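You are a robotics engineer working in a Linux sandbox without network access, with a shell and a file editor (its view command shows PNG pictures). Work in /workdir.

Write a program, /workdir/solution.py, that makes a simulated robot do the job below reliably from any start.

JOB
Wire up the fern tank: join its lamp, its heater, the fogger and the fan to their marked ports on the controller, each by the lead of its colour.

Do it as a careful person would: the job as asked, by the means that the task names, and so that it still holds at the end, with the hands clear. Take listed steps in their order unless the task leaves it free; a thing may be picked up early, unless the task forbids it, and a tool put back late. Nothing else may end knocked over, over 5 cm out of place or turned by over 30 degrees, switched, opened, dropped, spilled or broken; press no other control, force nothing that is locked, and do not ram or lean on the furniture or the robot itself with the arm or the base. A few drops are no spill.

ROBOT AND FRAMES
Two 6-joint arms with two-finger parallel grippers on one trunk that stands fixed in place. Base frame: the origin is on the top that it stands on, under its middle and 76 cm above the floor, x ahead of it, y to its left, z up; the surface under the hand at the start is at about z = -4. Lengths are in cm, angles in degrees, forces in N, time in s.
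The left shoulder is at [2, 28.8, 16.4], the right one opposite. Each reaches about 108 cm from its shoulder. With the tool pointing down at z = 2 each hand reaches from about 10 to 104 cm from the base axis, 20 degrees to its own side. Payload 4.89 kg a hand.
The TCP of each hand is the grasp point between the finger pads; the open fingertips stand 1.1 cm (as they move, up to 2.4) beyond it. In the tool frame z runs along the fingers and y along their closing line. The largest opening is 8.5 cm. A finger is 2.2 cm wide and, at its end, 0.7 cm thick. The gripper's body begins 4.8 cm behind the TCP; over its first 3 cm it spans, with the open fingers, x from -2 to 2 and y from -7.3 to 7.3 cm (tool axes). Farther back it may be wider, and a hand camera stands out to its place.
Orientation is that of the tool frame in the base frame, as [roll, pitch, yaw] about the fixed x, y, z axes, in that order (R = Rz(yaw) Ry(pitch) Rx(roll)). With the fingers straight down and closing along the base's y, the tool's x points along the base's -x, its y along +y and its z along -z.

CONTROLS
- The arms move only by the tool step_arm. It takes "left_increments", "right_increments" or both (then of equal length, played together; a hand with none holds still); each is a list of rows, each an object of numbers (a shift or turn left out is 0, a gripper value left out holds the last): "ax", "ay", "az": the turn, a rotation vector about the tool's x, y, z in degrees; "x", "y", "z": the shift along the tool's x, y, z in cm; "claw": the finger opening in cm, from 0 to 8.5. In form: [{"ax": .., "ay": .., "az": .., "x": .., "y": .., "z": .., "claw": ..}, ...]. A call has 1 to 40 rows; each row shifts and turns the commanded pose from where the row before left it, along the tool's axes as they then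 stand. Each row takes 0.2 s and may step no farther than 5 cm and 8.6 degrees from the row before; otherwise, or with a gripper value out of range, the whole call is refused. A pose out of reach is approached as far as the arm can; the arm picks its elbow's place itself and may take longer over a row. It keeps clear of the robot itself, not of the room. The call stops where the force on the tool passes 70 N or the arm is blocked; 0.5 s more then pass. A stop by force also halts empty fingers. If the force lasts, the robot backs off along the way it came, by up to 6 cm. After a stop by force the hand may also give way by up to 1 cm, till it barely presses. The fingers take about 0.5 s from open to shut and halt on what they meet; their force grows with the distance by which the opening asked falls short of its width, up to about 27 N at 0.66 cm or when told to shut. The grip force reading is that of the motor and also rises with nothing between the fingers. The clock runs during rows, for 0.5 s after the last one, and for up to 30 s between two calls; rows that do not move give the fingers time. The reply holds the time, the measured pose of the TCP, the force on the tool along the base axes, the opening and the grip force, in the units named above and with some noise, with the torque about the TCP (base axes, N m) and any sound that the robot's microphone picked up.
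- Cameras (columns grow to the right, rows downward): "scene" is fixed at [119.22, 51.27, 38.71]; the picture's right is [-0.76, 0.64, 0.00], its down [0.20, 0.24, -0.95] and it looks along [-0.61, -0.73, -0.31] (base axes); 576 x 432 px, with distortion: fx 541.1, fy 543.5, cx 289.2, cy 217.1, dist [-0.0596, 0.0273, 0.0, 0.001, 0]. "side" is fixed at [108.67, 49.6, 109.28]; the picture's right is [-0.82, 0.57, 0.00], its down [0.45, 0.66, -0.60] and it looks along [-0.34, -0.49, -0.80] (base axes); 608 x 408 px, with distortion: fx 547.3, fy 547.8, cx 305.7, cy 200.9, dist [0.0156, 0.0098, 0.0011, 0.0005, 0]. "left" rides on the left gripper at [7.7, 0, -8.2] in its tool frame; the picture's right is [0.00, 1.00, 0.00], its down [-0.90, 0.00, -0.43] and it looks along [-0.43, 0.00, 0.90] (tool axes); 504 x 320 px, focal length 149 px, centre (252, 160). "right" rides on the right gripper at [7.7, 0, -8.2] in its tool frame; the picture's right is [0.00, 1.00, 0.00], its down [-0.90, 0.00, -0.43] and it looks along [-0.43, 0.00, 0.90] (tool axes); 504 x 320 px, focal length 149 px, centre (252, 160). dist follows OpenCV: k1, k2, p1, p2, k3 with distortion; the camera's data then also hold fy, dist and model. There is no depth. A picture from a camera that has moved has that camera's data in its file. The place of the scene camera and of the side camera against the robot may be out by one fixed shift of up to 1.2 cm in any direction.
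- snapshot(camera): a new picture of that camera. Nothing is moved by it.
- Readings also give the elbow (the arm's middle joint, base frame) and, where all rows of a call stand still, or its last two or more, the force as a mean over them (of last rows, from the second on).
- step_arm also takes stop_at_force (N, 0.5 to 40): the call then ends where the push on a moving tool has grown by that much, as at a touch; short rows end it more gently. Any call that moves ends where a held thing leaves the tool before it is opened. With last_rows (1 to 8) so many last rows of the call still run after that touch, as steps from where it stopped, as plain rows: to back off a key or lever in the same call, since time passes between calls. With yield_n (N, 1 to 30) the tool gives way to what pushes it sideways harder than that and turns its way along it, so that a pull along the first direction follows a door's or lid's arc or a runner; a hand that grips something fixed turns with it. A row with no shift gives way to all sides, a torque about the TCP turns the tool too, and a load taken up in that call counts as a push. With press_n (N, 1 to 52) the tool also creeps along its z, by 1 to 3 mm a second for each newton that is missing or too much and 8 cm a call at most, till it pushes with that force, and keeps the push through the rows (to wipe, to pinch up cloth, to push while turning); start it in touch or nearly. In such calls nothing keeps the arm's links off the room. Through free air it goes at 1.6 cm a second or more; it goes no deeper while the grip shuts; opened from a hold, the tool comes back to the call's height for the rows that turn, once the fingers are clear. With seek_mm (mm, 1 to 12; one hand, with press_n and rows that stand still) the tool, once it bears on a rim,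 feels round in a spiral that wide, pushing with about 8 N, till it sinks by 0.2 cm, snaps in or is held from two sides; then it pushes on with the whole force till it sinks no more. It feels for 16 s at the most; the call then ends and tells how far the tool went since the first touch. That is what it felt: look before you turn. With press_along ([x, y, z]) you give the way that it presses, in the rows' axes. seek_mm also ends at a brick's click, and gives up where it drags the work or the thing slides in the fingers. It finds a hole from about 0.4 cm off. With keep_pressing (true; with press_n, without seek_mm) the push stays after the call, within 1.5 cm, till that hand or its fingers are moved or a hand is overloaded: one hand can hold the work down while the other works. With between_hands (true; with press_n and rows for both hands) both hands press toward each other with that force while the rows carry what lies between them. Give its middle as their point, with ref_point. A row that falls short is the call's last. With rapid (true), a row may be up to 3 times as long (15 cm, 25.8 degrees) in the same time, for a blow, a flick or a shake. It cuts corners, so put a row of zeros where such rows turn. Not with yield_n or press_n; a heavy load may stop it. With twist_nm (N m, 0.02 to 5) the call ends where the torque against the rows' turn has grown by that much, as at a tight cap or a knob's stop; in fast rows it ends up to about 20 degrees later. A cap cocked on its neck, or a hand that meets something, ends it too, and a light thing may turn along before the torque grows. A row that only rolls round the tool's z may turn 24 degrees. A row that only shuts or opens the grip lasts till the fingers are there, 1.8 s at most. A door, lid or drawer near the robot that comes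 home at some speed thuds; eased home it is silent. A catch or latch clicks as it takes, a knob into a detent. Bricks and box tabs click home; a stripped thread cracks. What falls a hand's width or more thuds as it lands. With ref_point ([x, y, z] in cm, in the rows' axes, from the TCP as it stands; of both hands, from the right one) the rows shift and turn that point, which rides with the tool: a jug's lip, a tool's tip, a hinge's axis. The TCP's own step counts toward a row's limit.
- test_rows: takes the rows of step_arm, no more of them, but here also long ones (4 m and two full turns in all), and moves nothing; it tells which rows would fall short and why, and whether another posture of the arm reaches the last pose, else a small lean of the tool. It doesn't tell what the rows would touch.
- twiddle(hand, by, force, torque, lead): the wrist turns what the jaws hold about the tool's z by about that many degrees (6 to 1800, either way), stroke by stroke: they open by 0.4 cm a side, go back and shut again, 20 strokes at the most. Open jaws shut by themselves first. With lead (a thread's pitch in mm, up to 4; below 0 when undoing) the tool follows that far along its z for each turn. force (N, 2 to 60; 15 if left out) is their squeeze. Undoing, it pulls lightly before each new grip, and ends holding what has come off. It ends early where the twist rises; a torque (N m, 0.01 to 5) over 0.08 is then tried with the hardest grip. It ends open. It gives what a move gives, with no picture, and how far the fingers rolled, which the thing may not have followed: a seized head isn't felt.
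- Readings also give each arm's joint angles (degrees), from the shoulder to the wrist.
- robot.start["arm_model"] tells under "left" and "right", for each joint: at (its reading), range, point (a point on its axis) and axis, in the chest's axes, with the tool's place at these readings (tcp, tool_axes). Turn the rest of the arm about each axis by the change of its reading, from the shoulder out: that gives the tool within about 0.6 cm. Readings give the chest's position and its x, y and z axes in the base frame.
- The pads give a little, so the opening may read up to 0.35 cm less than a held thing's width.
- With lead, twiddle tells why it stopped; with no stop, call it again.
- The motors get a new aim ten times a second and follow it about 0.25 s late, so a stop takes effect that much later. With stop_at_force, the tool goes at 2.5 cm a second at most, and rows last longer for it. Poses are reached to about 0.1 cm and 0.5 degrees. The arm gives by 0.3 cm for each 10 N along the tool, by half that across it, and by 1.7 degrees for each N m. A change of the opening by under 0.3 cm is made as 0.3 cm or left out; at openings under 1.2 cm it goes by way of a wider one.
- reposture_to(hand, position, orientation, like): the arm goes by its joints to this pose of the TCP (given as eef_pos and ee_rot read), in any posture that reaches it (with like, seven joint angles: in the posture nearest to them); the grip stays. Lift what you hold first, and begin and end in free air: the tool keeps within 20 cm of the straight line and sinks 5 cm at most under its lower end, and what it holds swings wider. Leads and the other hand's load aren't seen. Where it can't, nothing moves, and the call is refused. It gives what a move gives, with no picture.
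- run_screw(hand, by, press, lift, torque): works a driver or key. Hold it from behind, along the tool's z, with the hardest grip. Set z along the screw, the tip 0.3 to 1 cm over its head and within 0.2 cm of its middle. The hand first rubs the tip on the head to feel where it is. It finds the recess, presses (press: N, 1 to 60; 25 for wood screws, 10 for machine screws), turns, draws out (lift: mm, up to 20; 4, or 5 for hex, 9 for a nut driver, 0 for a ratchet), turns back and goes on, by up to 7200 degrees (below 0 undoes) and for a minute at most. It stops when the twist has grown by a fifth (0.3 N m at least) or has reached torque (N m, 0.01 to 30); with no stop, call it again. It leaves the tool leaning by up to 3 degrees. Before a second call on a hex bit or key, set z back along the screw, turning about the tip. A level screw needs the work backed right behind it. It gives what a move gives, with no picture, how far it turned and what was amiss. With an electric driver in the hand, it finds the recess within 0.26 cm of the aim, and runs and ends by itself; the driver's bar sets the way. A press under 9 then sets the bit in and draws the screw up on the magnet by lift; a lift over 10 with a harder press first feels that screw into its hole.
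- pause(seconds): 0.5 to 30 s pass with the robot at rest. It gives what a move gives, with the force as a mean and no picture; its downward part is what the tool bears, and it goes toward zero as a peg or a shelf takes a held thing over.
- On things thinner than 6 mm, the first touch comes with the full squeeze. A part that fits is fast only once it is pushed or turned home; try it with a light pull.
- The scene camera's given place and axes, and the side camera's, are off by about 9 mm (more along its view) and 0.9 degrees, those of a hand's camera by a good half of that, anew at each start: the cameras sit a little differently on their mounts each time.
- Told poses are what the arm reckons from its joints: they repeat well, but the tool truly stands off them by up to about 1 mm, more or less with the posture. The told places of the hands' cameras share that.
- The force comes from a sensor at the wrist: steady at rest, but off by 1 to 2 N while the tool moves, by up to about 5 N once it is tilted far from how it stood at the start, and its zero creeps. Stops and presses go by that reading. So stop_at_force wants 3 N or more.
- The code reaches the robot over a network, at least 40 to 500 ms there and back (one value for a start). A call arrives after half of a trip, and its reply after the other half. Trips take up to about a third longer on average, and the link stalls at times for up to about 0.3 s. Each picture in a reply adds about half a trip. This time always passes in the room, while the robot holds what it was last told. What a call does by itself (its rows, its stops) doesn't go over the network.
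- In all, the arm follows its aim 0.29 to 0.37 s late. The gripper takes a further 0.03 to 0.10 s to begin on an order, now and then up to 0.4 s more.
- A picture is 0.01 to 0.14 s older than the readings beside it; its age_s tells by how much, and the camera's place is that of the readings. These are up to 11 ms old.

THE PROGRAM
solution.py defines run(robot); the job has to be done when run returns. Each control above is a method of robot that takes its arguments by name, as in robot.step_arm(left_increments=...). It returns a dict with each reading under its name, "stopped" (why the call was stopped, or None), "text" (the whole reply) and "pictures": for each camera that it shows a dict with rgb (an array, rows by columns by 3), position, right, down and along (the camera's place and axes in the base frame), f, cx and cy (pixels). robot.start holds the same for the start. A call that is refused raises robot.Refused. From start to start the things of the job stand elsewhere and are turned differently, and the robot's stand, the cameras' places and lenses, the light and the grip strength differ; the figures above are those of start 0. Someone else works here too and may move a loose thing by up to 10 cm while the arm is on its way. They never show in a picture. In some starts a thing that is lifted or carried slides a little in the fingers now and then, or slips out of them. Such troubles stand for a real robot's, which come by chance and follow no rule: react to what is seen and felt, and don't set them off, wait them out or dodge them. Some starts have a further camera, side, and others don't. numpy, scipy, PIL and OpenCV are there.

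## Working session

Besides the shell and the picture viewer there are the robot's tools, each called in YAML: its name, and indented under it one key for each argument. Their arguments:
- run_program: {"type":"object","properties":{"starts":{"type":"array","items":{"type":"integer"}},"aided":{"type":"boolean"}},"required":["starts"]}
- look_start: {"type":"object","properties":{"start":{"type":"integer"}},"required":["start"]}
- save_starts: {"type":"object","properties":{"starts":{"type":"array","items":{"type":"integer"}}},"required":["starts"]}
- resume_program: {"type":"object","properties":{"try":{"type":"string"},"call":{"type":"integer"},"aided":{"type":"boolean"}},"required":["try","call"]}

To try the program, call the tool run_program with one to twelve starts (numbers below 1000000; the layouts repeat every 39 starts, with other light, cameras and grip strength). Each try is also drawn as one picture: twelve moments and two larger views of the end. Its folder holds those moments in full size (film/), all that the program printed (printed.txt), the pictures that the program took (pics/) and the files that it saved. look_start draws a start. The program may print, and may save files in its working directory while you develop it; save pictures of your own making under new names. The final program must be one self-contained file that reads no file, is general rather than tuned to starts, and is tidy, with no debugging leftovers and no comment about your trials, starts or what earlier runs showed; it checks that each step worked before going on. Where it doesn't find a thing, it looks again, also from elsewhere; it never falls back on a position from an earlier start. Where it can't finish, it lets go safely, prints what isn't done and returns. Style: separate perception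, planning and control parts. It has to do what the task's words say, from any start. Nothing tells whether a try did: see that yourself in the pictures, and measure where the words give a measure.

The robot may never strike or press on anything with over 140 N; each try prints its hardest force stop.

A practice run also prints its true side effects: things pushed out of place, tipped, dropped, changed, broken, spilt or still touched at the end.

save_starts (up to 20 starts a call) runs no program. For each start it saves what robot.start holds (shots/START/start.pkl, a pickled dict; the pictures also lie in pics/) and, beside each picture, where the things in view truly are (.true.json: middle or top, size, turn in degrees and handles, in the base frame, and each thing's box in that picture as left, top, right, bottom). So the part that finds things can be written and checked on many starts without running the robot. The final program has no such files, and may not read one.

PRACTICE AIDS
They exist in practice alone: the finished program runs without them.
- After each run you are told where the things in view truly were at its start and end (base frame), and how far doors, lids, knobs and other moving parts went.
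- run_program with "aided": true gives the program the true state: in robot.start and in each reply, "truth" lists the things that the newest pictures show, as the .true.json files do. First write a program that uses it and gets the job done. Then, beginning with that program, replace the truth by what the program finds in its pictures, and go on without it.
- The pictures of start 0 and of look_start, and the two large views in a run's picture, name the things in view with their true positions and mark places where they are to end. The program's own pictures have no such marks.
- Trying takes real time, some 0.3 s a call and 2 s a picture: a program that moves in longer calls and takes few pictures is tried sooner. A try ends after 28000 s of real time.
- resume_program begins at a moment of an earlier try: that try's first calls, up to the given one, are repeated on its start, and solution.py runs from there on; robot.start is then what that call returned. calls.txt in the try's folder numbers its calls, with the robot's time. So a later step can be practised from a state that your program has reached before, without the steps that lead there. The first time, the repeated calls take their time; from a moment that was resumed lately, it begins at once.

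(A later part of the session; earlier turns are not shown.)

```bash
cd /workdir && wc -l src/*.py && cat src/a_base.py && cat src/c_plan.py
```

```text
  121 src/a_base.py
  479 src/b_perc.py
  263 src/c_plan.py
  213 src/d_ctrl.py
  278 src/e_job.py
 1354 total
"""Wire up the fern tank: plug each coloured lead into its device and its controller port.

The hand cameras find the coloured labels and the loose plugs. Each plug is pinched by its sides, the
socket's hole is measured with the plug in hand, and the plug is pushed in until it is heard to snap.
A last look over all sockets finds plugs that have come out again.

Units are cm, degrees and N. Positions are in the base frame unless a name says otherwise.
"""
import itertools
from dataclasses import dataclass
from functools import lru_cache

import cv2
import numpy as np
from scipy import ndimage
from scipy.optimize import least_squares, minimize
from scipy.spatial.transform import Rotation

# ---------------------------------------------------------------------------
# Geometry of the kit and the hand
# ---------------------------------------------------------------------------

DEVICES = {"yellow": "lamp", "red": "heater", "blue": "fogger", "green": "fan"}
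TANK_PARTS = ("lamp", "heater")

UP = np.array([0.0, 0.0, 1.0])
TABLE_Z = -4.0
BOARD_Z = -3.0
PLUG_WIDTH = 1.3
PLUG_LENGTH = 2.7
BARREL_LENGTH = 0.9
PLUG_TIP = np.array([PLUG_LENGTH / 2 + BARREL_LENGTH, 0.0, 0.0])
CABLE_WIDTH = 0.4
LABEL_HALF_WIDTH = 1.8
LABEL_BELOW = 1.3
LABEL_ABOVE = 2.3
LABEL_REGION = np.array([[15.0, -45.0, -1.2], [110.0, -8.0, 15.0]])
BOARD_OUTLINE = np.array([[-49.0, -11.5], [33.0, 17.5]])
HOUSINGS = {
    "port": np.array([[0.0, -3.0, -4.0], [10.0, 3.0, 3.9]]),
    "heater": np.array([[0.0, -4.6, -4.0], [10.0, 15.6, 16.7]]),
    "lamp": np.array([[0.0, -4.6, -16.0], [10.0, 15.6, 3.4]]),
    "fogger": np.array([[0.0, -4.6, -4.0], [10.0, 4.6, 15.3]]),
    "fan": np.array([[0.0, -4.6, -4.0], [10.0, 4.6, 11.1]]),
}
PAD_HALF_WIDTH = 1.1
PAD_THICKNESS = 0.65
PAD_BEVEL = 0.18
CAMERA_PLACE = np.array([7.7, 0.0, -8.2])
CAMERA_AXES = Rotation.from_euler("zy", [90.0, -25.5], degrees=True).as_matrix()


def turn(rotation_vector):
    return Rotation.from_rotvec(rotation_vector, degrees=True).as_matrix()


def turn_between(first, second):
    """Rotation vector, in the axes of `first`, that takes it to `second`."""
    return Rotation.from_matrix(first.T @ second).as_rotvec(degrees=True)


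def level(heading):
    """Axes of an upright thing whose x points along the heading."""
    return turn([0.0, 0.0, heading])


def wrap(angle):
    return (angle + 180.0) % 360.0 - 180.0


def box_corners(low, high):
    return np.array(list(itertools.product(*zip(low, high))), float)


@dataclass
class Pose:
    position: np.ndarray
    axes: np.ndarray

    @property
    def heading(self):
        return np.degrees(np.arctan2(self.axes[1, 0], self.axes[0, 0]))

    def shifted(self, shift):
        return Pose(self.position + shift, self.axes)

    def points(self, local):
        return self.position + np.asarray(local) @ self.axes.T

    def carrying(self, local):
        """The pose of a thing that is fixed to this frame."""
        return Pose(self.points(local.position), self.axes @ local.axes)

    def toward(self, other, share):
        return Pose(self.position + share * (other.position - self.position),
                    self.axes @ turn(share * turn_between(self.axes, other.axes)))

    def steps_to(self, other, shift, angle):
        return max(np.linalg.norm(other.position - self.position) / shift,
                   np.linalg.norm(turn_between(self.axes, other.axes)) / angle)


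def fingertip_reach(opening):
    """How far the fingertips stand beyond the TCP; the fingers swing on parallel links."""
    return np.sqrt(5.75 ** 2 - (opening / 2 - 0.57) ** 2) - 3.3


def finger_parts(opening):
    """Corners of the convex parts of both fingers and the palm, in tool axes."""
    inner, tip = opening / 2, fingertip_reach(opening)
    swing = np.arcsin(3.7 / 5.75) - np.arcsin((inner - 0.57) / 5.75)
    knuckle_y, knuckle_z = 3.75 + 3.15 * np.cos(swing), -8.6 + 3.15 * np.sin(swing)
    profiles = [
        (PAD_HALF_WIDTH, [(inner, tip), (inner + PAD_THICKNESS, tip), (inner, tip - 3.8), (inner + 0.8, tip - 3.8)]),
        (0.8, [(inner + 0.7, tip - 1.0), (inner + 1.3, tip - 1.4), (inner + 3.1, tip - 4.8), (inner + 0.5, tip - 5.0)]),
        (1.2, [(inner + 3.1, tip - 4.8), (knuckle_y, knuckle_z), (3.0, -9.0), (inner + 1.5, tip - 5.0)]),
        (1.9, [(inner + 0.1, tip - 4.2), (inner + 1.3, tip - 4.2), (2.0, -7.0), (0.7, -7.0)]),
    ]
    return [np.array([[x, side * y, z] for x in (-half, half) for y, z in profile])
            for half, profile in profiles for side in (-1, 1)] + [box_corners([-2.5, -3, -8], [2.5, 3, -4.8])]



# ---------------------------------------------------------------------------
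# Planning
# ---------------------------------------------------------------------------

GRASP_TILT = 30.0
GRASP_OPENING = 2.8
GRASP_SETBACK = 0.25
ELBOW_CEILING = 45.2
FOREARM_RADIUS = 6.3
NO_LITTER = np.zeros((0, 3))
ROLLS = sorted(range(-45, 46, 5), key=abs)


class Trouble(Exception):
    """A step did not work."""


@dataclass
class Grasp:
    """Only a square grasp holds a plug well enough to push it home."""
    pose: Pose
    above: Pose
    opening: float
    square: bool


def grip(heading, tilt, roll=0.0):
    """Tool axes facing along the heading, camera behind: leaning back by tilt and sideways by roll."""
    return level(heading) @ turn([roll, 0, 0]) @ np.diag([-1.0, 1.0, -1.0]) @ turn([0, -tilt, 0])


def is_square(skew, roll, tilt):
    return tilt == GRASP_TILT and abs(roll) <= (10 if abs(skew) <= 8 else 5)


def posture(base, shoulder, elbow, pitch, side, spin):
    """Joint angles; pitch is how far the tool is raised from straight down."""
    return np.array([base, shoulder, 0.0, elbow, shoulder + elbow + pitch, side, spin])


# Skew, roll and tilt of the hand against a plug, best first.
GRASP_ANGLES = sorted(
    itertools.product((0, 8, -8, 16, -16, 24, -24), range(-25, 26, 5), np.arange(GRASP_TILT, -31, -15)),
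    key=lambda a: (not is_square(*a), abs(a[0]) + 2 * abs(a[1]) + 2 * (GRASP_TILT - a[2])))

LEFT_GATE = Pose(np.array([48.0, 10.0, 22.0]), grip(-90, 10))
LEFT_REST = Pose(np.array([45.0, 55.0, 28.0]), grip(0, 0))
RIGHT_GATE = posture(18, 50, 58, 50, 90, 114)
RIGHT_REST = posture(-4, 50, 58, 50, 90, 114)

# Rows of positions from which the left hand looks for the bench, clear of the right hand.
SURVEY_STATIONS = [[(45, 2, 12), (62, 2, 12), (79, 2, 12)],
                   [(83, 0, 10), (70, 0, 10), (54, 0, 10), (38, 0, 10)],
                   [(40, 6, 16), (56, 6, 16), (72, 6, 16), (84, 6, 16)]]
# Along the bench, out from it, height, skew and tilt.
SIGHTING_STATIONS = [(-9, 8, 4, 25, 35), (-3, 5, 6, 0, 42), (5, 9, 3, 0, 12), (12, 6, 5, -25, 35)]
INSPECTION_STATIONS = [(-30, 9, 8, 0, 12), (-17, 9, 8, 0, 12), (2, 8, 8, 0, 25), (4, 9, 17, 0, 35)]
# Where else to look for a plug: along the bench from where it was expected, and out from the bench.
SEARCH_STEPS = [(0, 24), (-16, 9), (16, 9), (-16, 24), (16, 24), (-32, 14), (32, 14)]


class Kinematics:
    MOVING = [0, 1, 3, 4, 5, 6]

    def __init__(self, model, chest, elbow_ceiling):
        self.zero, self.range = np.array(model["at"]), np.array(model["range"])
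        self.pivots, self.axes = np.array(model["point"]) + chest, np.array(model["axis"])
        self.tool = Pose(np.array(model["tcp"]) + chest, np.array(model["tool_axes"]).T)
        self.elbow_ceiling = elbow_ceiling

    def forward(self, joints):
        """The tool's pose, and each moving joint's pivot and axis."""
        rotation, shift, pivots, axes = np.eye(3), np.zeros(3), [], []
        for k in self.MOVING:
            pivots.append(rotation @ self.pivots[k] + shift)
            axes.append(rotation @ self.axes[k] / np.linalg.norm(self.axes[k]))
            step = cv2.Rodrigues(axes[-1] * np.radians(joints[k] - self.zero[k]))[0]
            rotation, shift = step @ rotation, step @ (shift - pivots[-1]) + pivots[-1]
        return Pose(rotation @ self.tool.position + shift, rotation @ self.tool.axes), np.array(pivots), np.array(axes)

    def solve(self, pose, near):
        """Joint angles for a pose, not fully stretched and with the elbow low enough; else None."""
        joints = np.array(near, float)
        for _ in range(60):
            reached, pivots, axes = self.forward(joints)
            error = np.append(pose.position - reached.position, 30 * cv2.Rodrigues(pose.axes @ reached.axes.T)[0])
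            if np.linalg.norm(error) < 0.01:
                in_range = np.all((joints >= self.range[:, 0]) & (joints <= self.range[:, 1]))
                return joints if in_range and joints[3] > 24 and pivots[2, 2] < self.elbow_ceiling else None
            jacobian = np.vstack([np.cross(axes, reached.position - pivots).T, 30 * axes.T])
            change = np.degrees(jacobian.T @ np.linalg.solve(jacobian @ jacobian.T + np.eye(6), error))
            joints[self.MOVING] += change * min(1.0, 15 / np.abs(change).max())
            joints[3] = max(joints[3], 10.0)
        return None

    def poses(self, postures):
        return [self.forward(joints)[0] for joints in postures]


def sweep(first, last):
    """The postures on the way while all joints move evenly from one posture to another."""
    return list(np.linspace(first, last, int(np.abs(last - first).max() / 2) + 2)[1:])


@lru_cache
def hand_points(opening):
    """Points over the surface of the hand and wrist, in tool axes."""
    parts = finger_parts(opening) + [box_corners([6.0, -2.0, -10.0], [9.4, 2.0, -7.0]),
                                     box_corners([-6.8, -2.0, -13.0], [-4.0, 2.0, -8.5])]
    points = [np.linspace(a, b, 4) for corners in parts for a, b in itertools.combinations(corners, 2)]
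    angles = np.radians(np.arange(0, 360, 30))
    points += [np.c_[4.4 * np.cos(angles), 4.4 * np.sin(angles), 0 * angles + z] for z in range(-9, -31, -2)]
    return np.unique(np.vstack(points).round(1), axis=0)


def route_under_shelf(joints):
    """Postures that bring the right arm from between the wall, a bracket and the shelf to under that shelf."""
    base, shoulder, _, elbow, _, _, spin = joints
    if shoulder < -5:
        fold = [posture(base, shoulder, elbow + 15, 45, 80, spin), posture(base, shoulder, 156, 70, 70, 0),
                posture(-36, shoulder, 156, 70, 62, 0), posture(-36, -9, 156.5, 75, 62, 0),
                posture(-22, 3, 156, 75, 62, 0), posture(0, 5, 148, 70, 62, 0)]
    else:
        fold = [posture(base, shoulder, elbow + 1, 25, 90, spin), posture(base, 4, 135, 65, 80, spin)]
    return fold + [posture(25, 6, 140, 65, 80, 10), posture(51, 8, 120, 20, 90, 30), posture(51, 30, 88, 0, 90, 40),
                   posture(51, 56, 48, 0, 90, 80), posture(24, 56, 48, 0, 90, 114)]


class Planner:
    """Finds poses and paths for one hand that are in reach and clear of the housings."""

    def __init__(self, kinematics, bench, seed):
        self.kinematics, self.bench, self.seed = kinematics, bench, seed

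    def forearm_gap(self, postures):
        """How near the forearm's far end comes to a housing."""
        ends = np.array([self.kinematics.forward(joints)[1][3] for joints in postures])
        return self.bench.distance(ends).min() - FOREARM_RADIUS

    def solve(self, pose, near):
        joints = self.kinematics.solve(pose, near)
        return joints if joints is not None and self.forearm_gap([joints]) > 0.6 else None

    def reaches(self, *poses):
        return all(self.solve(pose, self.seed) is not None for pose in poses)

    def clearance(self, poses, opening):
        points = hand_points(opening)
        return min(self.bench.distance(pose.points(points)).min() for pose in poses)

    def least_roll(self, poses_for):
        """The sideways lean nearest to none at which all of `poses_for(roll)` are in reach."""
        for roll in ROLLS:
            if self.reaches(*poses_for(roll)):
                return roll
        raise Trouble("a place is out of reach")

    def reachable(self, position, heading, tilt):
        """A pose in reach at the position, or else as little nearer to the robot as it takes."""
        for back, roll in itertools.product(range(0, 25, 4), ROLLS):
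            pose = Pose(position - back * level(self.bench.heading)[:, 0], grip(heading, tilt, roll))
            if self.reaches(pose):
                return pose
        raise Trouble("a place is out of reach")

    def grasp(self, plug, litter, square_only=False):
        """The best way to take a plug; where another lead lies beside it, the fingertips stay above that."""
        beside = np.abs((litter - plug.middle) @ level(plug.heading) + [0.6, 0, 0])
        crowded = np.sum((beside[:, 0] < 1.3) & (beside[:, 1] < 2.0)) > 3
        for skew, roll, tilt in GRASP_ANGLES:
            square = not crowded and is_square(skew, roll, tilt)
            if square_only and not square:
                break
            opening = GRASP_OPENING + abs(skew) / 60
            axes = grip(plug.heading + skew, tilt, roll)
            tips = np.vstack(finger_parts(opening - 0.6)[:2]) @ axes.T
            pinch = plug.middle - GRASP_SETBACK * level(plug.heading)[:, 0]
            position = pinch - axes @ [-0.1, 0, fingertip_reach(PLUG_WIDTH) - 0.5]
            position[2] = plug.middle[2] - PLUG_WIDTH / 2 + 0.1 + crowded * CABLE_WIDTH - tips[:, 2].min()
            pose = Pose(position, axes)
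            above = pose.shifted(4.5 * level(plug.heading + skew) @ turn([roll, 0, 0]) @ UP)
            if self.clearance([pose, pose.toward(above, 0.5), above], opening) > 0.6 and self.reaches(pose, above):
                return Grasp(pose, above, opening, square)
        return None

    def cable_grasp(self, places):
        """A way to take a cable at the first of the places, each with its heading, that allows it."""
        grasps = (self.grasp(Plug("", place + (PLUG_WIDTH - CABLE_WIDTH) / 2 * UP, heading + flip, 1.0), NO_LITTER)
                  for place, heading in places for flip in (0, 180))
        return next(filter(None, grasps), None)

    def resting_pose(self, held, near, heading, view, litter):
        """A pose that lays the held plug on clear ground near a place, to be taken squarely even if it turns."""
        along = np.clip(self.bench.local(near)[0], -42, 14) + np.arange(-4, 11, 2)
        places = np.array([self.bench.place(a, out, 0) for a in along for out in (7, 9, 11, 13, 22, 24, 26, 28)])
        places[:, 2] = self.bench.floor(places) + PLUG_WIDTH / 2
        room = np.linalg.norm(places[:, None] - litter, axis=2).min(1, initial=3.5)
        costs = np.linalg.norm((places - near)[:, :2], axis=1) - 12 * room + 15 * ~view.shows(places)
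        options = itertools.product(range(len(places)), (0, 30, -30, 60, -60, 90, -90, 135, -135))
        for k, change in sorted(options, key=lambda o: costs[o[0]] + abs(o[1]) / 10)[:120]:
            axes = level(heading + change) @ held.axes.T
            pose = Pose(places[k] - axes @ held.position, axes)
            poses = pose, pose.shifted(5 * UP)
            sprung = [Plug("", places[k], heading + change + spring, 1.0) for spring in (-24, 24)]
            if (self.clearance(poses, GRASP_OPENING) > 1.5 and self.reaches(*poses)
                    and all(self.grasp(plug, litter, square_only=True) for plug in sprung)):
                return pose
        raise Trouble("there is no room to lay the plug down")

    def viewpoint(self, held, socket, side):
        """A pose with the held plug beside a socket, from which the camera sees the hole past the fingers."""
        def pose(roll):
            axes = level(socket.heading) @ turn([roll, 0, 0])
            height = max(3.5, (2.5 - 4.2 * side * axes[2, 1]) / axes[2, 2])
            return holding_pose(held, socket.hole + axes @ [-2.8, 4.2 * side, height], socket.heading, roll)

        return pose(self.least_roll(lambda roll: [pose(roll)]))

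    def way_in(self, held, socket):
        """A function that gives the tool's pose for a place of the held plug's tip: into, across and up from a hole."""
        def pose(offset, roll):
            return holding_pose(held, socket.hole + level(socket.heading) @ offset, socket.heading, roll)

        least = self.least_roll(lambda roll: [pose([1.2, 0, 0], roll), pose([-3, 0, 3], roll)])
        return lambda *offset: pose(offset, least)

    def path(self, joints, goal, opening):
        """Poses from the present posture to the goal; by way of the free lane if a housing is in the way."""
        start = self.kinematics.forward(joints)[0]
        needed = min(1.5, self.clearance([start, goal], opening) - 0.2)
        for out in (None, 9.0, 14.0):
            stops = [start, goal] if out is None else [start, self.in_lane(start, out), self.in_lane(goal, out), goal]
            vias = [a.toward(b, share) for a, b in zip(stops, stops[1:])
                    for share in np.linspace(0, 1, int(a.steps_to(b, 6, 25)) + 2)[1:]]
            postures = [joints]
            for via in vias:
                solved = self.solve(via, postures[-1])
                if solved is not None:
                    postures += sweep(postures[-1], solved)
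            poses = self.kinematics.poses(postures[1:])
            if (solved is not None and self.clearance(poses, opening) > needed
                    and self.forearm_gap(postures) > min(0.3, self.forearm_gap([joints]) - 0.1)):
                return poses
        raise Trouble("no clear path")

    def in_lane(self, pose, out):
        along, present, height = self.bench.local(pose.position)
        return Pose(self.bench.place(along, max(out, present), height), pose.axes)


def pinched(tool, plug):
    """Where a plug sits in the tool's axes once the pads have shut on its sides."""
    x, _, z = tool.axes.T @ level(plug.heading)[:, 0]
    position = tool.axes.T @ (plug.middle - tool.position) * [1, 0, 1]
    return Pose(position, np.diag([-1.0, 1.0, -1.0]) @ turn([0, np.degrees(np.arctan2(z, -x)), 0]))


def holding_pose(held, tip, heading, roll):
    """The tool pose that puts the held plug's tip at a place, pointing level along the heading."""
    axes = level(heading) @ turn([roll, 0, 0]) @ held.axes.T
    return Pose(tip - axes @ held.points(PLUG_TIP), axes)
```

```bash
cd /workdir && cat src/d_ctrl.py
```

```text
# ---------------------------------------------------------------------------
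# Control
# ---------------------------------------------------------------------------

TOUCH_FORCE = 5.0
PUSH_FORCE = 18.0
ROCK_FORCE = 20.0
PULL_FORCE = 8.0
ARM_GIVE = 0.03
PUSH_DEPTH = 2.5
TIPPING_HEIGHT = 8.0
# Across and up from the hole; a plug's tip droops a little.
PUSH_OFFSETS = [(0, 0.1), (0, 0.5), (0, -0.3), (0.4, 0.1), (-0.4, 0.1)]
# Turns about the plug's axes, each from where the one before ended.
ROCK_SWINGS = [(0, 6, 0), (0, -12, 0), (0, 6, 6), (0, 0, -12), (0, 0, 6)]
TRIES = 7
REPAIR_ROUNDS = 2


def shift_row(shift):
    return dict(zip("xyz", map(float, shift)))


class Hand:
    """One arm with its gripper and camera."""

    def __init__(self, robot, side, elbow_ceiling):
        self.robot, self.side, self.reply = robot, side, robot.start
        self.kinematics = Kinematics(robot.start["arm_model"][side], np.array(robot.start["chest position"]),
                                     elbow_ceiling)
        self.mount = Pose(CAMERA_PLACE, CAMERA_AXES)
        self.planner = None
        self.held, self.colour, self.latched = None, None, False

    def reading(self, name):
        return np.array(self.reply[f"{self.side}_{name}"], float)

    @property
    def pose(self):
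        axes = Rotation.from_euler("xyz", self.reading("ee_rot"), degrees=True).as_matrix()
        return Pose(self.reading("eef_pos"), axes)

    @property
    def joints(self):
        return self.reading("joint angles")

    @property
    def force(self):
        return self.reading("contact_force")

    @property
    def opening(self):
        return float(self.reading("width"))

    @property
    def holds_plug(self):
        return self.held is not None and abs(self.opening - PLUG_WIDTH) < 0.25

    def step(self, rows, **options):
        try:
            self.reply = self.robot.step_arm(**{f"{self.side}_increments": rows}, **options)
        except self.robot.Refused as refusal:
            raise Trouble(f"a move was refused: {refusal}") from refusal
        heard = str(self.reply.get("heard"))
        if "snap" in heard or "pop" in heard:
            self.latched = heard.rfind("snap") > heard.rfind("pop")
        return self.reply["stopped"]

    def rows_through(self, poses, shift, angle):
        """Rows that lead through the poses with a soft start and end, at most `shift` and `angle` each."""
        poses = [self.pose, *poses]
        marks = np.cumsum([0.0] + [a.steps_to(b, shift, angle) + 1e-6 for a, b in zip(poses, poses[1:])])
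        count = int(marks[-1]) + 3
        speeds = np.minimum(1.0, np.minimum(np.arange(count) + 0.5, count - 0.5 - np.arange(count)) / 2)
        rows, last = [], poses[0]
        for index in np.interp(np.cumsum(speeds) / speeds.sum() * marks[-1], marks, np.arange(len(poses))):
            k = min(int(index), len(poses) - 2)
            pose = poses[k].toward(poses[k + 1], index - k)
            values = [*(last.axes.T @ (pose.position - last.position)), *turn_between(last.axes, pose.axes)]
            rows.append(dict(zip(("x", "y", "z", "ax", "ay", "az"), map(float, values))))
            last = pose
        return rows

    def follow(self, poses, shift=3.0, angle=7.0):
        way = [self.pose, *poses]
        for course in (poses, poses[-1:]):
            rows = self.rows_through(course, shift, angle)
            for first in range(0, len(rows), 40):
                stopped = self.step(rows[first:first + 40])
                if "leant on" in self.reply["text"]:
                    self.back_off(way)
                    raise Trouble(f"the {self.side} arm met something")
                if stopped:
                    raise Trouble(f"the {self.side} arm {stopped}")
            if self.pose.steps_to(poses[-1], 1.5, 5.0) < 1:
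                return
        raise Trouble(f"the {self.side} arm fell short")

    def back_off(self, way):
        """Go back a little along the way that the hand came."""
        gaps = np.array([self.pose.steps_to(pose, 4.0, 12.0) for pose in way])
        k = max((k for k in range(gaps.argmin()) if gaps[k] > 1), default=0)
        self.move(self.pose.toward(way[k], 1 / max(gaps[k], 1)))

    def move(self, pose):
        """A short, slow move whose end need not be exact."""
        self.step(self.rows_through([pose], 1.5, 5.0))

    def feel_toward(self, pose, shift):
        """Go toward a pose until something is touched."""
        self.step(self.rows_through([pose], shift, 5.0)[:40], stop_at_force=TOUCH_FORCE)

    def travel(self, goal, shift=3.0):
        self.follow(self.planner.path(self.joints, goal, self.opening), shift)

    def take_posture(self, joints):
        self.follow(self.kinematics.poses(sweep(self.joints, joints)), 2.5, 4.0)

    def set_opening(self, opening):
        self.step([{"claw": float(opening)}])

    def release(self, opening=GRASP_OPENING):
        self.set_opening(opening)
        self.held = None

    def look(self):
        picture = self.robot.snapshot(camera=self.side)["pictures"][self.side]
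        axes = np.array([picture["right"], picture["down"], picture["along"]]).T @ CAMERA_AXES.T
        return View(picture, Pose(np.array(picture["position"]) - axes @ CAMERA_PLACE, axes), self.mount, self.opening)

    def look_from(self, stations):
        """A picture from each (along, out, height, skew, tilt) before the bench that the hand can get to."""
        bench, views = self.planner.bench, []
        for along, out, height, skew, tilt in stations:
            try:
                goal = self.planner.reachable(bench.place(along, out, height), bench.heading - 90 + skew, tilt)
                path = self.planner.path(self.joints, goal, self.opening)
            except Trouble:
                continue
            self.follow(path)
            views.append(self.look())
        return views

    def calibrate(self):
        """Find the camera's mount from the fingers' outline, against another background if it is faint."""
        home, fits = self.pose, []
        for spin in (0, 30, -30):
            if spin:
                self.follow([Pose(home.position, home.axes @ turn([0, 0, spin]))])
            views = []
            for opening in (8.5, 2.0):
                self.set_opening(opening)
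                views.append(self.look())
            fits.append(calibrate_mount(views))
            self.mount, quality = max(fits, key=lambda fit: fit[1])
            if quality > 0.42:
                return

    def depth(self, socket, point):
        """How far a point of the tool stands beyond a socket's face."""
        return (self.pose.points(point) - socket.hole) @ level(socket.heading)[:, 0]

    def push(self, socket):
        """Push the held plug along its axis, only so far that a device cannot be tipped over."""
        count = max(1, round((PUSH_DEPTH - self.depth(socket, self.held.points(PLUG_TIP))) / 0.2))
        self.step([shift_row(0.2 * self.held.axes[:, 0])] * count, stop_at_force=PUSH_FORCE)

    def rock(self):
        """Press the held plug on while swinging it about its tip, one way after another, until it snaps in."""
        for swing in ROCK_SWINGS:
            row = dict(zip(("ax", "ay", "az"), map(float, self.held.axes @ swing / 8)))
            self.step([row] * 8 + [{"x": 0.0}] * 2, press_n=ROCK_FORCE, press_along=self.held.axes[:, 0].tolist(),
                      ref_point=self.held.points(PLUG_TIP).tolist())
            if self.latched or not self.holds_plug:
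                return

    def ease_off(self):
        """Take most of the push off the held plug."""
        axis = self.held.axes[:, 0]
        for _ in range(2):
            load = -self.force @ self.pose.axes @ axis
            if load > 8:
                self.step([shift_row(-ARM_GIVE * (load - 4) * axis)])

    def grip_farther_back(self, distance):
        """Shift the fingers back along a plug that stands in its socket."""
        self.set_opening(PLUG_WIDTH + 0.6)
        self.step([shift_row(-distance / 2 * self.held.axes[:, 0])] * 2)
        self.set_opening(0)

    def push_home(self, socket):
        """Push the held plug into a socket, with further goes if it sticks; tell whether it was heard to snap in."""
        self.latched = False
        self.push(socket)
        self.ease_off()
        fingers_touch = self.depth(socket, [-PAD_HALF_WIDTH, 0, fingertip_reach(PLUG_WIDTH)]) > -0.25
        if not self.latched and self.holds_plug and fingers_touch:
            self.grip_farther_back(0.9)
            self.push(socket)
        if not self.latched and self.holds_plug:
            if socket.hole[2] > TIPPING_HEIGHT:
                self.push(socket)
            else:
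                self.rock()
        self.ease_off()
        return self.latched

    def draw_back(self, poses, unloaded):
        """Draw the held plug back and up; tell whether it came free, rather than stick or bring the device along."""
        stopped = self.step(self.rows_through(poses, 0.5, 5.0), stop_at_force=PULL_FORCE)
        return not self.holds_plug or not stopped and np.linalg.norm(self.force - unloaded) < 2.5
```

```bash
cd /workdir && cat src/e_job.py
```

```text
class Job:
    """The right hand plugs in the tank, which is out of the left one's reach; the left hand does the rest."""

    def __init__(self, robot):
        self.left = Hand(robot, "left", np.inf)
        self.right = Hand(robot, "right", ELBOW_CEILING)
        self.at_work = self.left
        self.bench = None

    def wire(self):
        """The place given with each socket only says where to begin looking for its plug."""
        self.survey()
        ports, inlets, place = self.bench.ports, self.bench.inlets, self.bench.place
        self.connect(inlets["red"], place(19, 11, 0))
        self.connect(inlets["yellow"], place(19, 11, 0))
        self.connect(ports["yellow"], place(-21, 11, 0))
        self.connect(ports["red"], place(-25, 11, 0))
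        for colour, rest in (("green", place(-42, 13, 0)), ("blue", place(-32, 9, 0))):
            self.draw_out(colour, rest)
            self.connect(ports[colour], place(-15, 11, 0))
        self.connect(inlets["blue"], place(-32, 11, 0))
        self.connect(inlets["green"], place(-38, 11, 0))
        self.inspect()
        for _ in range(REPAIR_ROUNDS):
            empty = [socket for socket in self.bench.sockets if not socket.filled]
            for socket in empty:
                self.connect(socket, socket.hole - 11 * level(socket.heading)[:, 0])
            if empty:
                self.inspect()

    def report(self):
        if self.bench is None:
            print("Not done: no lead is plugged in.")
        elif all(socket.filled for socket in self.bench.sockets):
            print("All four leads are plugged in at both ends.")
        else:
            print("Not done: no plug in the " + ", the ".join(s.name for s in self.bench.sockets if not s.filled) + ".")

    def survey(self):
        hand = self.left
        hand.follow([Pose(np.array([55.0, 12.0, 20.0]), grip(-90, 0))])
        hand.calibrate()
        for stations in SURVEY_STATIONS:
            views = []
            for station in stations:
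                hand.follow([Pose(np.array(station, float), grip(-90, 42))])
                views.append(hand.look())
            self.bench = find_bench(views)
            if self.bench:
                return self.sight_in(hand)
        raise Trouble("the marked sockets were not all found")

    def sight_in(self, hand):
        """Look at the sockets from several sides, to true up the camera's mount and their places."""
        hand.planner = Planner(hand.kinematics, self.bench, hand.joints)
        hand.mount = refine_mount(hand.mount, hand.look_from(SIGHTING_STATIONS), self.bench.sockets)

    def inspect(self):
        """A socket whose hole can be seen has lost its plug."""
        views = self.call_on(self.left).look_from(INSPECTION_STATIONS)
        for socket in self.bench.sockets:
            if any(sight_hole(view, socket, 0.7) is not None for view in views):
                socket.filled = False

    def call_on(self, hand):
        """Bring a hand to the bench; the other one leaves it first."""
        if hand is not self.at_work:
            self.park()
            if hand is self.left:
                hand.follow([LEFT_GATE])
            elif hand.planner is not None:
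                hand.take_posture(RIGHT_GATE)
            else:
                for k, joints in enumerate(route_under_shelf(hand.joints)):
                    hand.take_posture(joints)
                    if k == 0:
                        hand.set_opening(2.0)
                self.at_work = hand
                hand.calibrate()
                self.sight_in(hand)
            self.at_work = hand
        return hand

    def park(self):
        hand = self.at_work
        if hand is not None and hand.held is not None:
            self.let_go(hand)
        if hand is self.left:
            hand.follow([LEFT_GATE, LEFT_REST])
        elif hand is self.right:
            hand.travel(hand.planner.reachable(self.bench.place(12, 10, 20), self.bench.heading - 90, GRASP_TILT))
            hand.take_posture(RIGHT_GATE)
            hand.take_posture(RIGHT_REST)
        self.at_work = None

    def connect(self, socket, near):
        hand = self.call_on(self.right if socket.device == "tank" else self.left)
        self.handle(hand, socket.colour, near, lambda square: self.insert(hand, socket, square))

    def draw_out(self, colour, rest):
        """Pull a lead by its near end until its far end is out from under the tank's leads."""
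        hand, bench = self.call_on(self.left), self.bench

        def pull(_square):
            axes = grip(bench.heading + 180, GRASP_TILT)
            out = max(bench.local(hand.pose.position)[1] + 5, 9)
            hand.follow([Pose(bench.place(-42, out, 10), axes), Pose(bench.place(-47, 18, 33), axes)], 1.5)
            hand.follow([Pose(bench.place(-43, 22, 14), grip(bench.heading - 110, GRASP_TILT))], 2.0)
            self.lay_down(hand, rest, bench.heading - 100)

        self.handle(hand, colour, bench.place(-33, 9, 0), pull)

    def handle(self, hand, colour, near, action):
        """Pick up the loose plug nearest to a place and do something with it; start afresh after a mishap."""
        for tries_left in reversed(range(TRIES)):
            try:
                plug, views = self.find(hand, colour, near)
                if plug is None:
                    print(f"No loose {colour} plug is in sight.")
                    return
                near = plug.middle
                action(self.pick(hand, plug, views) or tries_left < 2)
                return
            except Trouble as trouble:
                print(f"Taking the {colour} lead again: {trouble}.")
                if hand.held is not None:
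                    near = self.let_go(hand)

    def find(self, hand, colour, near):
        """The loose plug nearest to a place, looked for there first and then farther and farther off."""
        along, out, _ = self.bench.local(near)
        for shift, lane in [(0, np.clip(out - 2, 9, 26)), *SEARCH_STEPS]:
            middle = np.clip(along + shift, -40, 14)
            side = 5 if self.bench.local(hand.pose.position)[0] > middle else -5
            views = hand.look_from([(middle + side, lane, 8, 0, 12), (middle - side, lane, 8, 0, 12)])
            plugs = views and find_plugs(views, colour, self.bench, self.bench.place(middle, lane, 0), 20)
            if plugs:
                return min(plugs[:2], key=lambda plug: np.linalg.norm(plug.middle - near)), views
        return None, []

    def pick(self, hand, plug, views):
        """Take a plug and lift it; tell whether the grasp is square."""
        for looks in range(4):
            grasp = hand.planner.grasp(plug, find_litter(views, plug.colour, self.bench, plug.middle, 4))
            if grasp is None:
                self.drag_clear(hand, plug, views)
                raise Trouble("the plug could not be taken where it lay")
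            if looks == 3 or looks and hand.pose.steps_to(grasp.above, 1.0, 8.0) < 1:
                break
            hand.travel(grasp.above)
            if abs(hand.opening - grasp.opening) > 0.3:
                hand.set_opening(grasp.opening)
            views = [*views, hand.look()]
            seen = find_plugs(views[-1:], plug.colour, self.bench, plug.middle, 4)
            if not seen:
                raise Trouble("the plug is no longer where it lay")
            plug = blend_fits(seen[0], plug)
        hand.follow([grasp.pose.toward(grasp.above, 0.5), grasp.pose.toward(grasp.above, 0.2)], 1.5)
        hand.feel_toward(grasp.pose, 0.3)
        hand.set_opening(0)
        hand.held, hand.colour = pinched(hand.pose, plug), plug.colour
        square = grasp.square and hand.pose.steps_to(grasp.pose, 0.3, 5.0) < 1
        if not hand.holds_plug:
            hand.release()
        hand.follow([grasp.above], 1.5)
        if not hand.holds_plug:
            raise Trouble("the fingers missed the plug")
        return square

    def drag_clear(self, hand, plug, views):
        """Pull a plug by its cable toward the free lane."""
        grasp = hand.planner.cable_grasp(find_cable(views, plug, self.bench))
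        if grasp is None:
            return
        along = np.clip(self.bench.local(plug.middle)[0], -38, 14)
        pull = self.bench.place(along, 12, plug.middle[2]) - plug.middle
        pulled = grasp.above.shifted(pull * min(1.0, 9 / np.linalg.norm(pull)))
        hand.travel(grasp.above)
        hand.set_opening(grasp.opening)
        hand.feel_toward(grasp.pose, 0.5)
        hand.set_opening(0)
        try:
            hand.follow([grasp.pose.toward(grasp.above, 0.6), pulled], 1.5)
        finally:
            hand.release()

    def insert(self, hand, socket, square):
        """Plug the held plug into a socket and leave it there; a plug that sticks half way is left too."""
        if not square:
            raise Trouble("the plug needs a better grasp")
        self.aim(hand, socket)
        at = hand.planner.way_in(hand.held, socket)
        approach = [at(-2.5, 0, 2.0)]
        for across, up in PUSH_OFFSETS:
            hand.follow([*approach, at(-1.7, 0, 0.3), at(-1.0, across, up)], 1.2)
            unloaded, approach = hand.force, []
            socket.filled = hand.push_home(socket)
            entered = hand.depth(socket, hand.held.points(PLUG_TIP)) > BARREL_LENGTH / 2
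            stuck = not socket.filled and not hand.draw_back([at(-1.3, across, up), at(-1.6, 0, 1.5)], unloaded)
            if stuck:
                hand.move(at(0.3, across, up))
                socket.filled = hand.push_home(socket)
            if socket.filled or stuck:
                hand.release(2.4)
                hand.move(at(-1.5, 0, 3.5))
                return
            if entered or not hand.holds_plug:
                break
        hand.follow([at(-3, 0, 3)], 1.2)
        raise Trouble(f"the plug does not go into the {socket.name}")

    def aim(self, hand, socket):
        """With the plug in hand, measure the hole from both sides and check the plug's place in the fingers."""
        rise = socket.hole[2] + 6 - hand.pose.position[2]
        if rise > 8:
            heading = hand.pose.carrying(hand.held).heading
            hand.travel(hand.planner.reachable(hand.pose.position + rise * UP, heading, GRASP_TILT))
        for sightings, noise in ((2, 12), (2, 3), (2, 3), (1, 3)):
            viewpoints = [hand.planner.viewpoint(hand.held, socket, side) for side in (-1, 1)]
            views = []
            for pose in sorted(viewpoints, key=lambda pose: np.linalg.norm(pose.position - hand.pose.position)):
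                hand.travel(pose, 2.0)
                views.append(hand.look())
            if not hand.holds_plug or sign_of_slide(views, socket.colour, hand.held) > 0.04:
                raise Trouble("the plug has slid in the fingers")
            expected, hole = socket.hole, measure_hole(views, socket, sightings)
            if hole is None:
                along = self.bench.local(expected)[0]
                views = hand.look_from([(along + side, 16, expected[2] + 10, 0, 45) for side in (-11, -3, 9)])
                find_socket_again(views, socket, self.bench)
                continue
            heading = measure_heading(views, Socket(socket.colour, hole, socket.heading), noise)
            self.bench.move_device(socket, hole, heading)
            if np.linalg.norm(hole - expected) < 1.2:
                return
        raise Trouble(f"the hole of the {socket.name} is not to be seen")

    def lay_down(self, hand, near, heading):
        """Lay the held plug on clear ground near a place, and tell where; two looks see round its own cable."""
        along, out, _ = self.bench.local(near)
        views = []
        for shift in (3, 0):
            station = self.bench.place(along + shift, max(out, 11) + shift, 7)
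            hand.travel(hand.planner.reachable(station, heading, 15), 2.0)
            views.append(hand.look())
        litter = np.vstack([find_litter([view], hand.colour, self.bench, near, 25) for view in views])
        pose = hand.planner.resting_pose(hand.held, near, heading, views[-1], litter)
        hand.travel(pose.shifted(2.5 * UP), 2.0)
        hand.feel_toward(pose.shifted(0.1 * UP), 0.5)
        place = hand.pose.points(hand.held.position)
        hand.release()
        hand.follow([pose.shifted(5 * UP)], 1.5)
        return place

    def let_go(self, hand):
        """Free the hand of whatever it still holds, and tell where the plug should now be."""
        plug = hand.pose.carrying(hand.held)
        try:
            if hand.opening > 0.2:
                return self.lay_down(hand, plug.position, plug.heading)
        except Trouble:
            if hand.held is not None and hand.opening > 0.2:
                hand.feel_toward(hand.pose.shifted((TABLE_Z - hand.pose.position[2]) * UP), 1.0)
        hand.release()
        hand.move(hand.pose.shifted(4 * UP))
        return plug.position


def run(robot):
    job = Job(robot)
    for part in (job.wire, job.park):
        try:
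            part()
        except Trouble as trouble:
            print(f"Stopped: {trouble}.")
    job.report()
```

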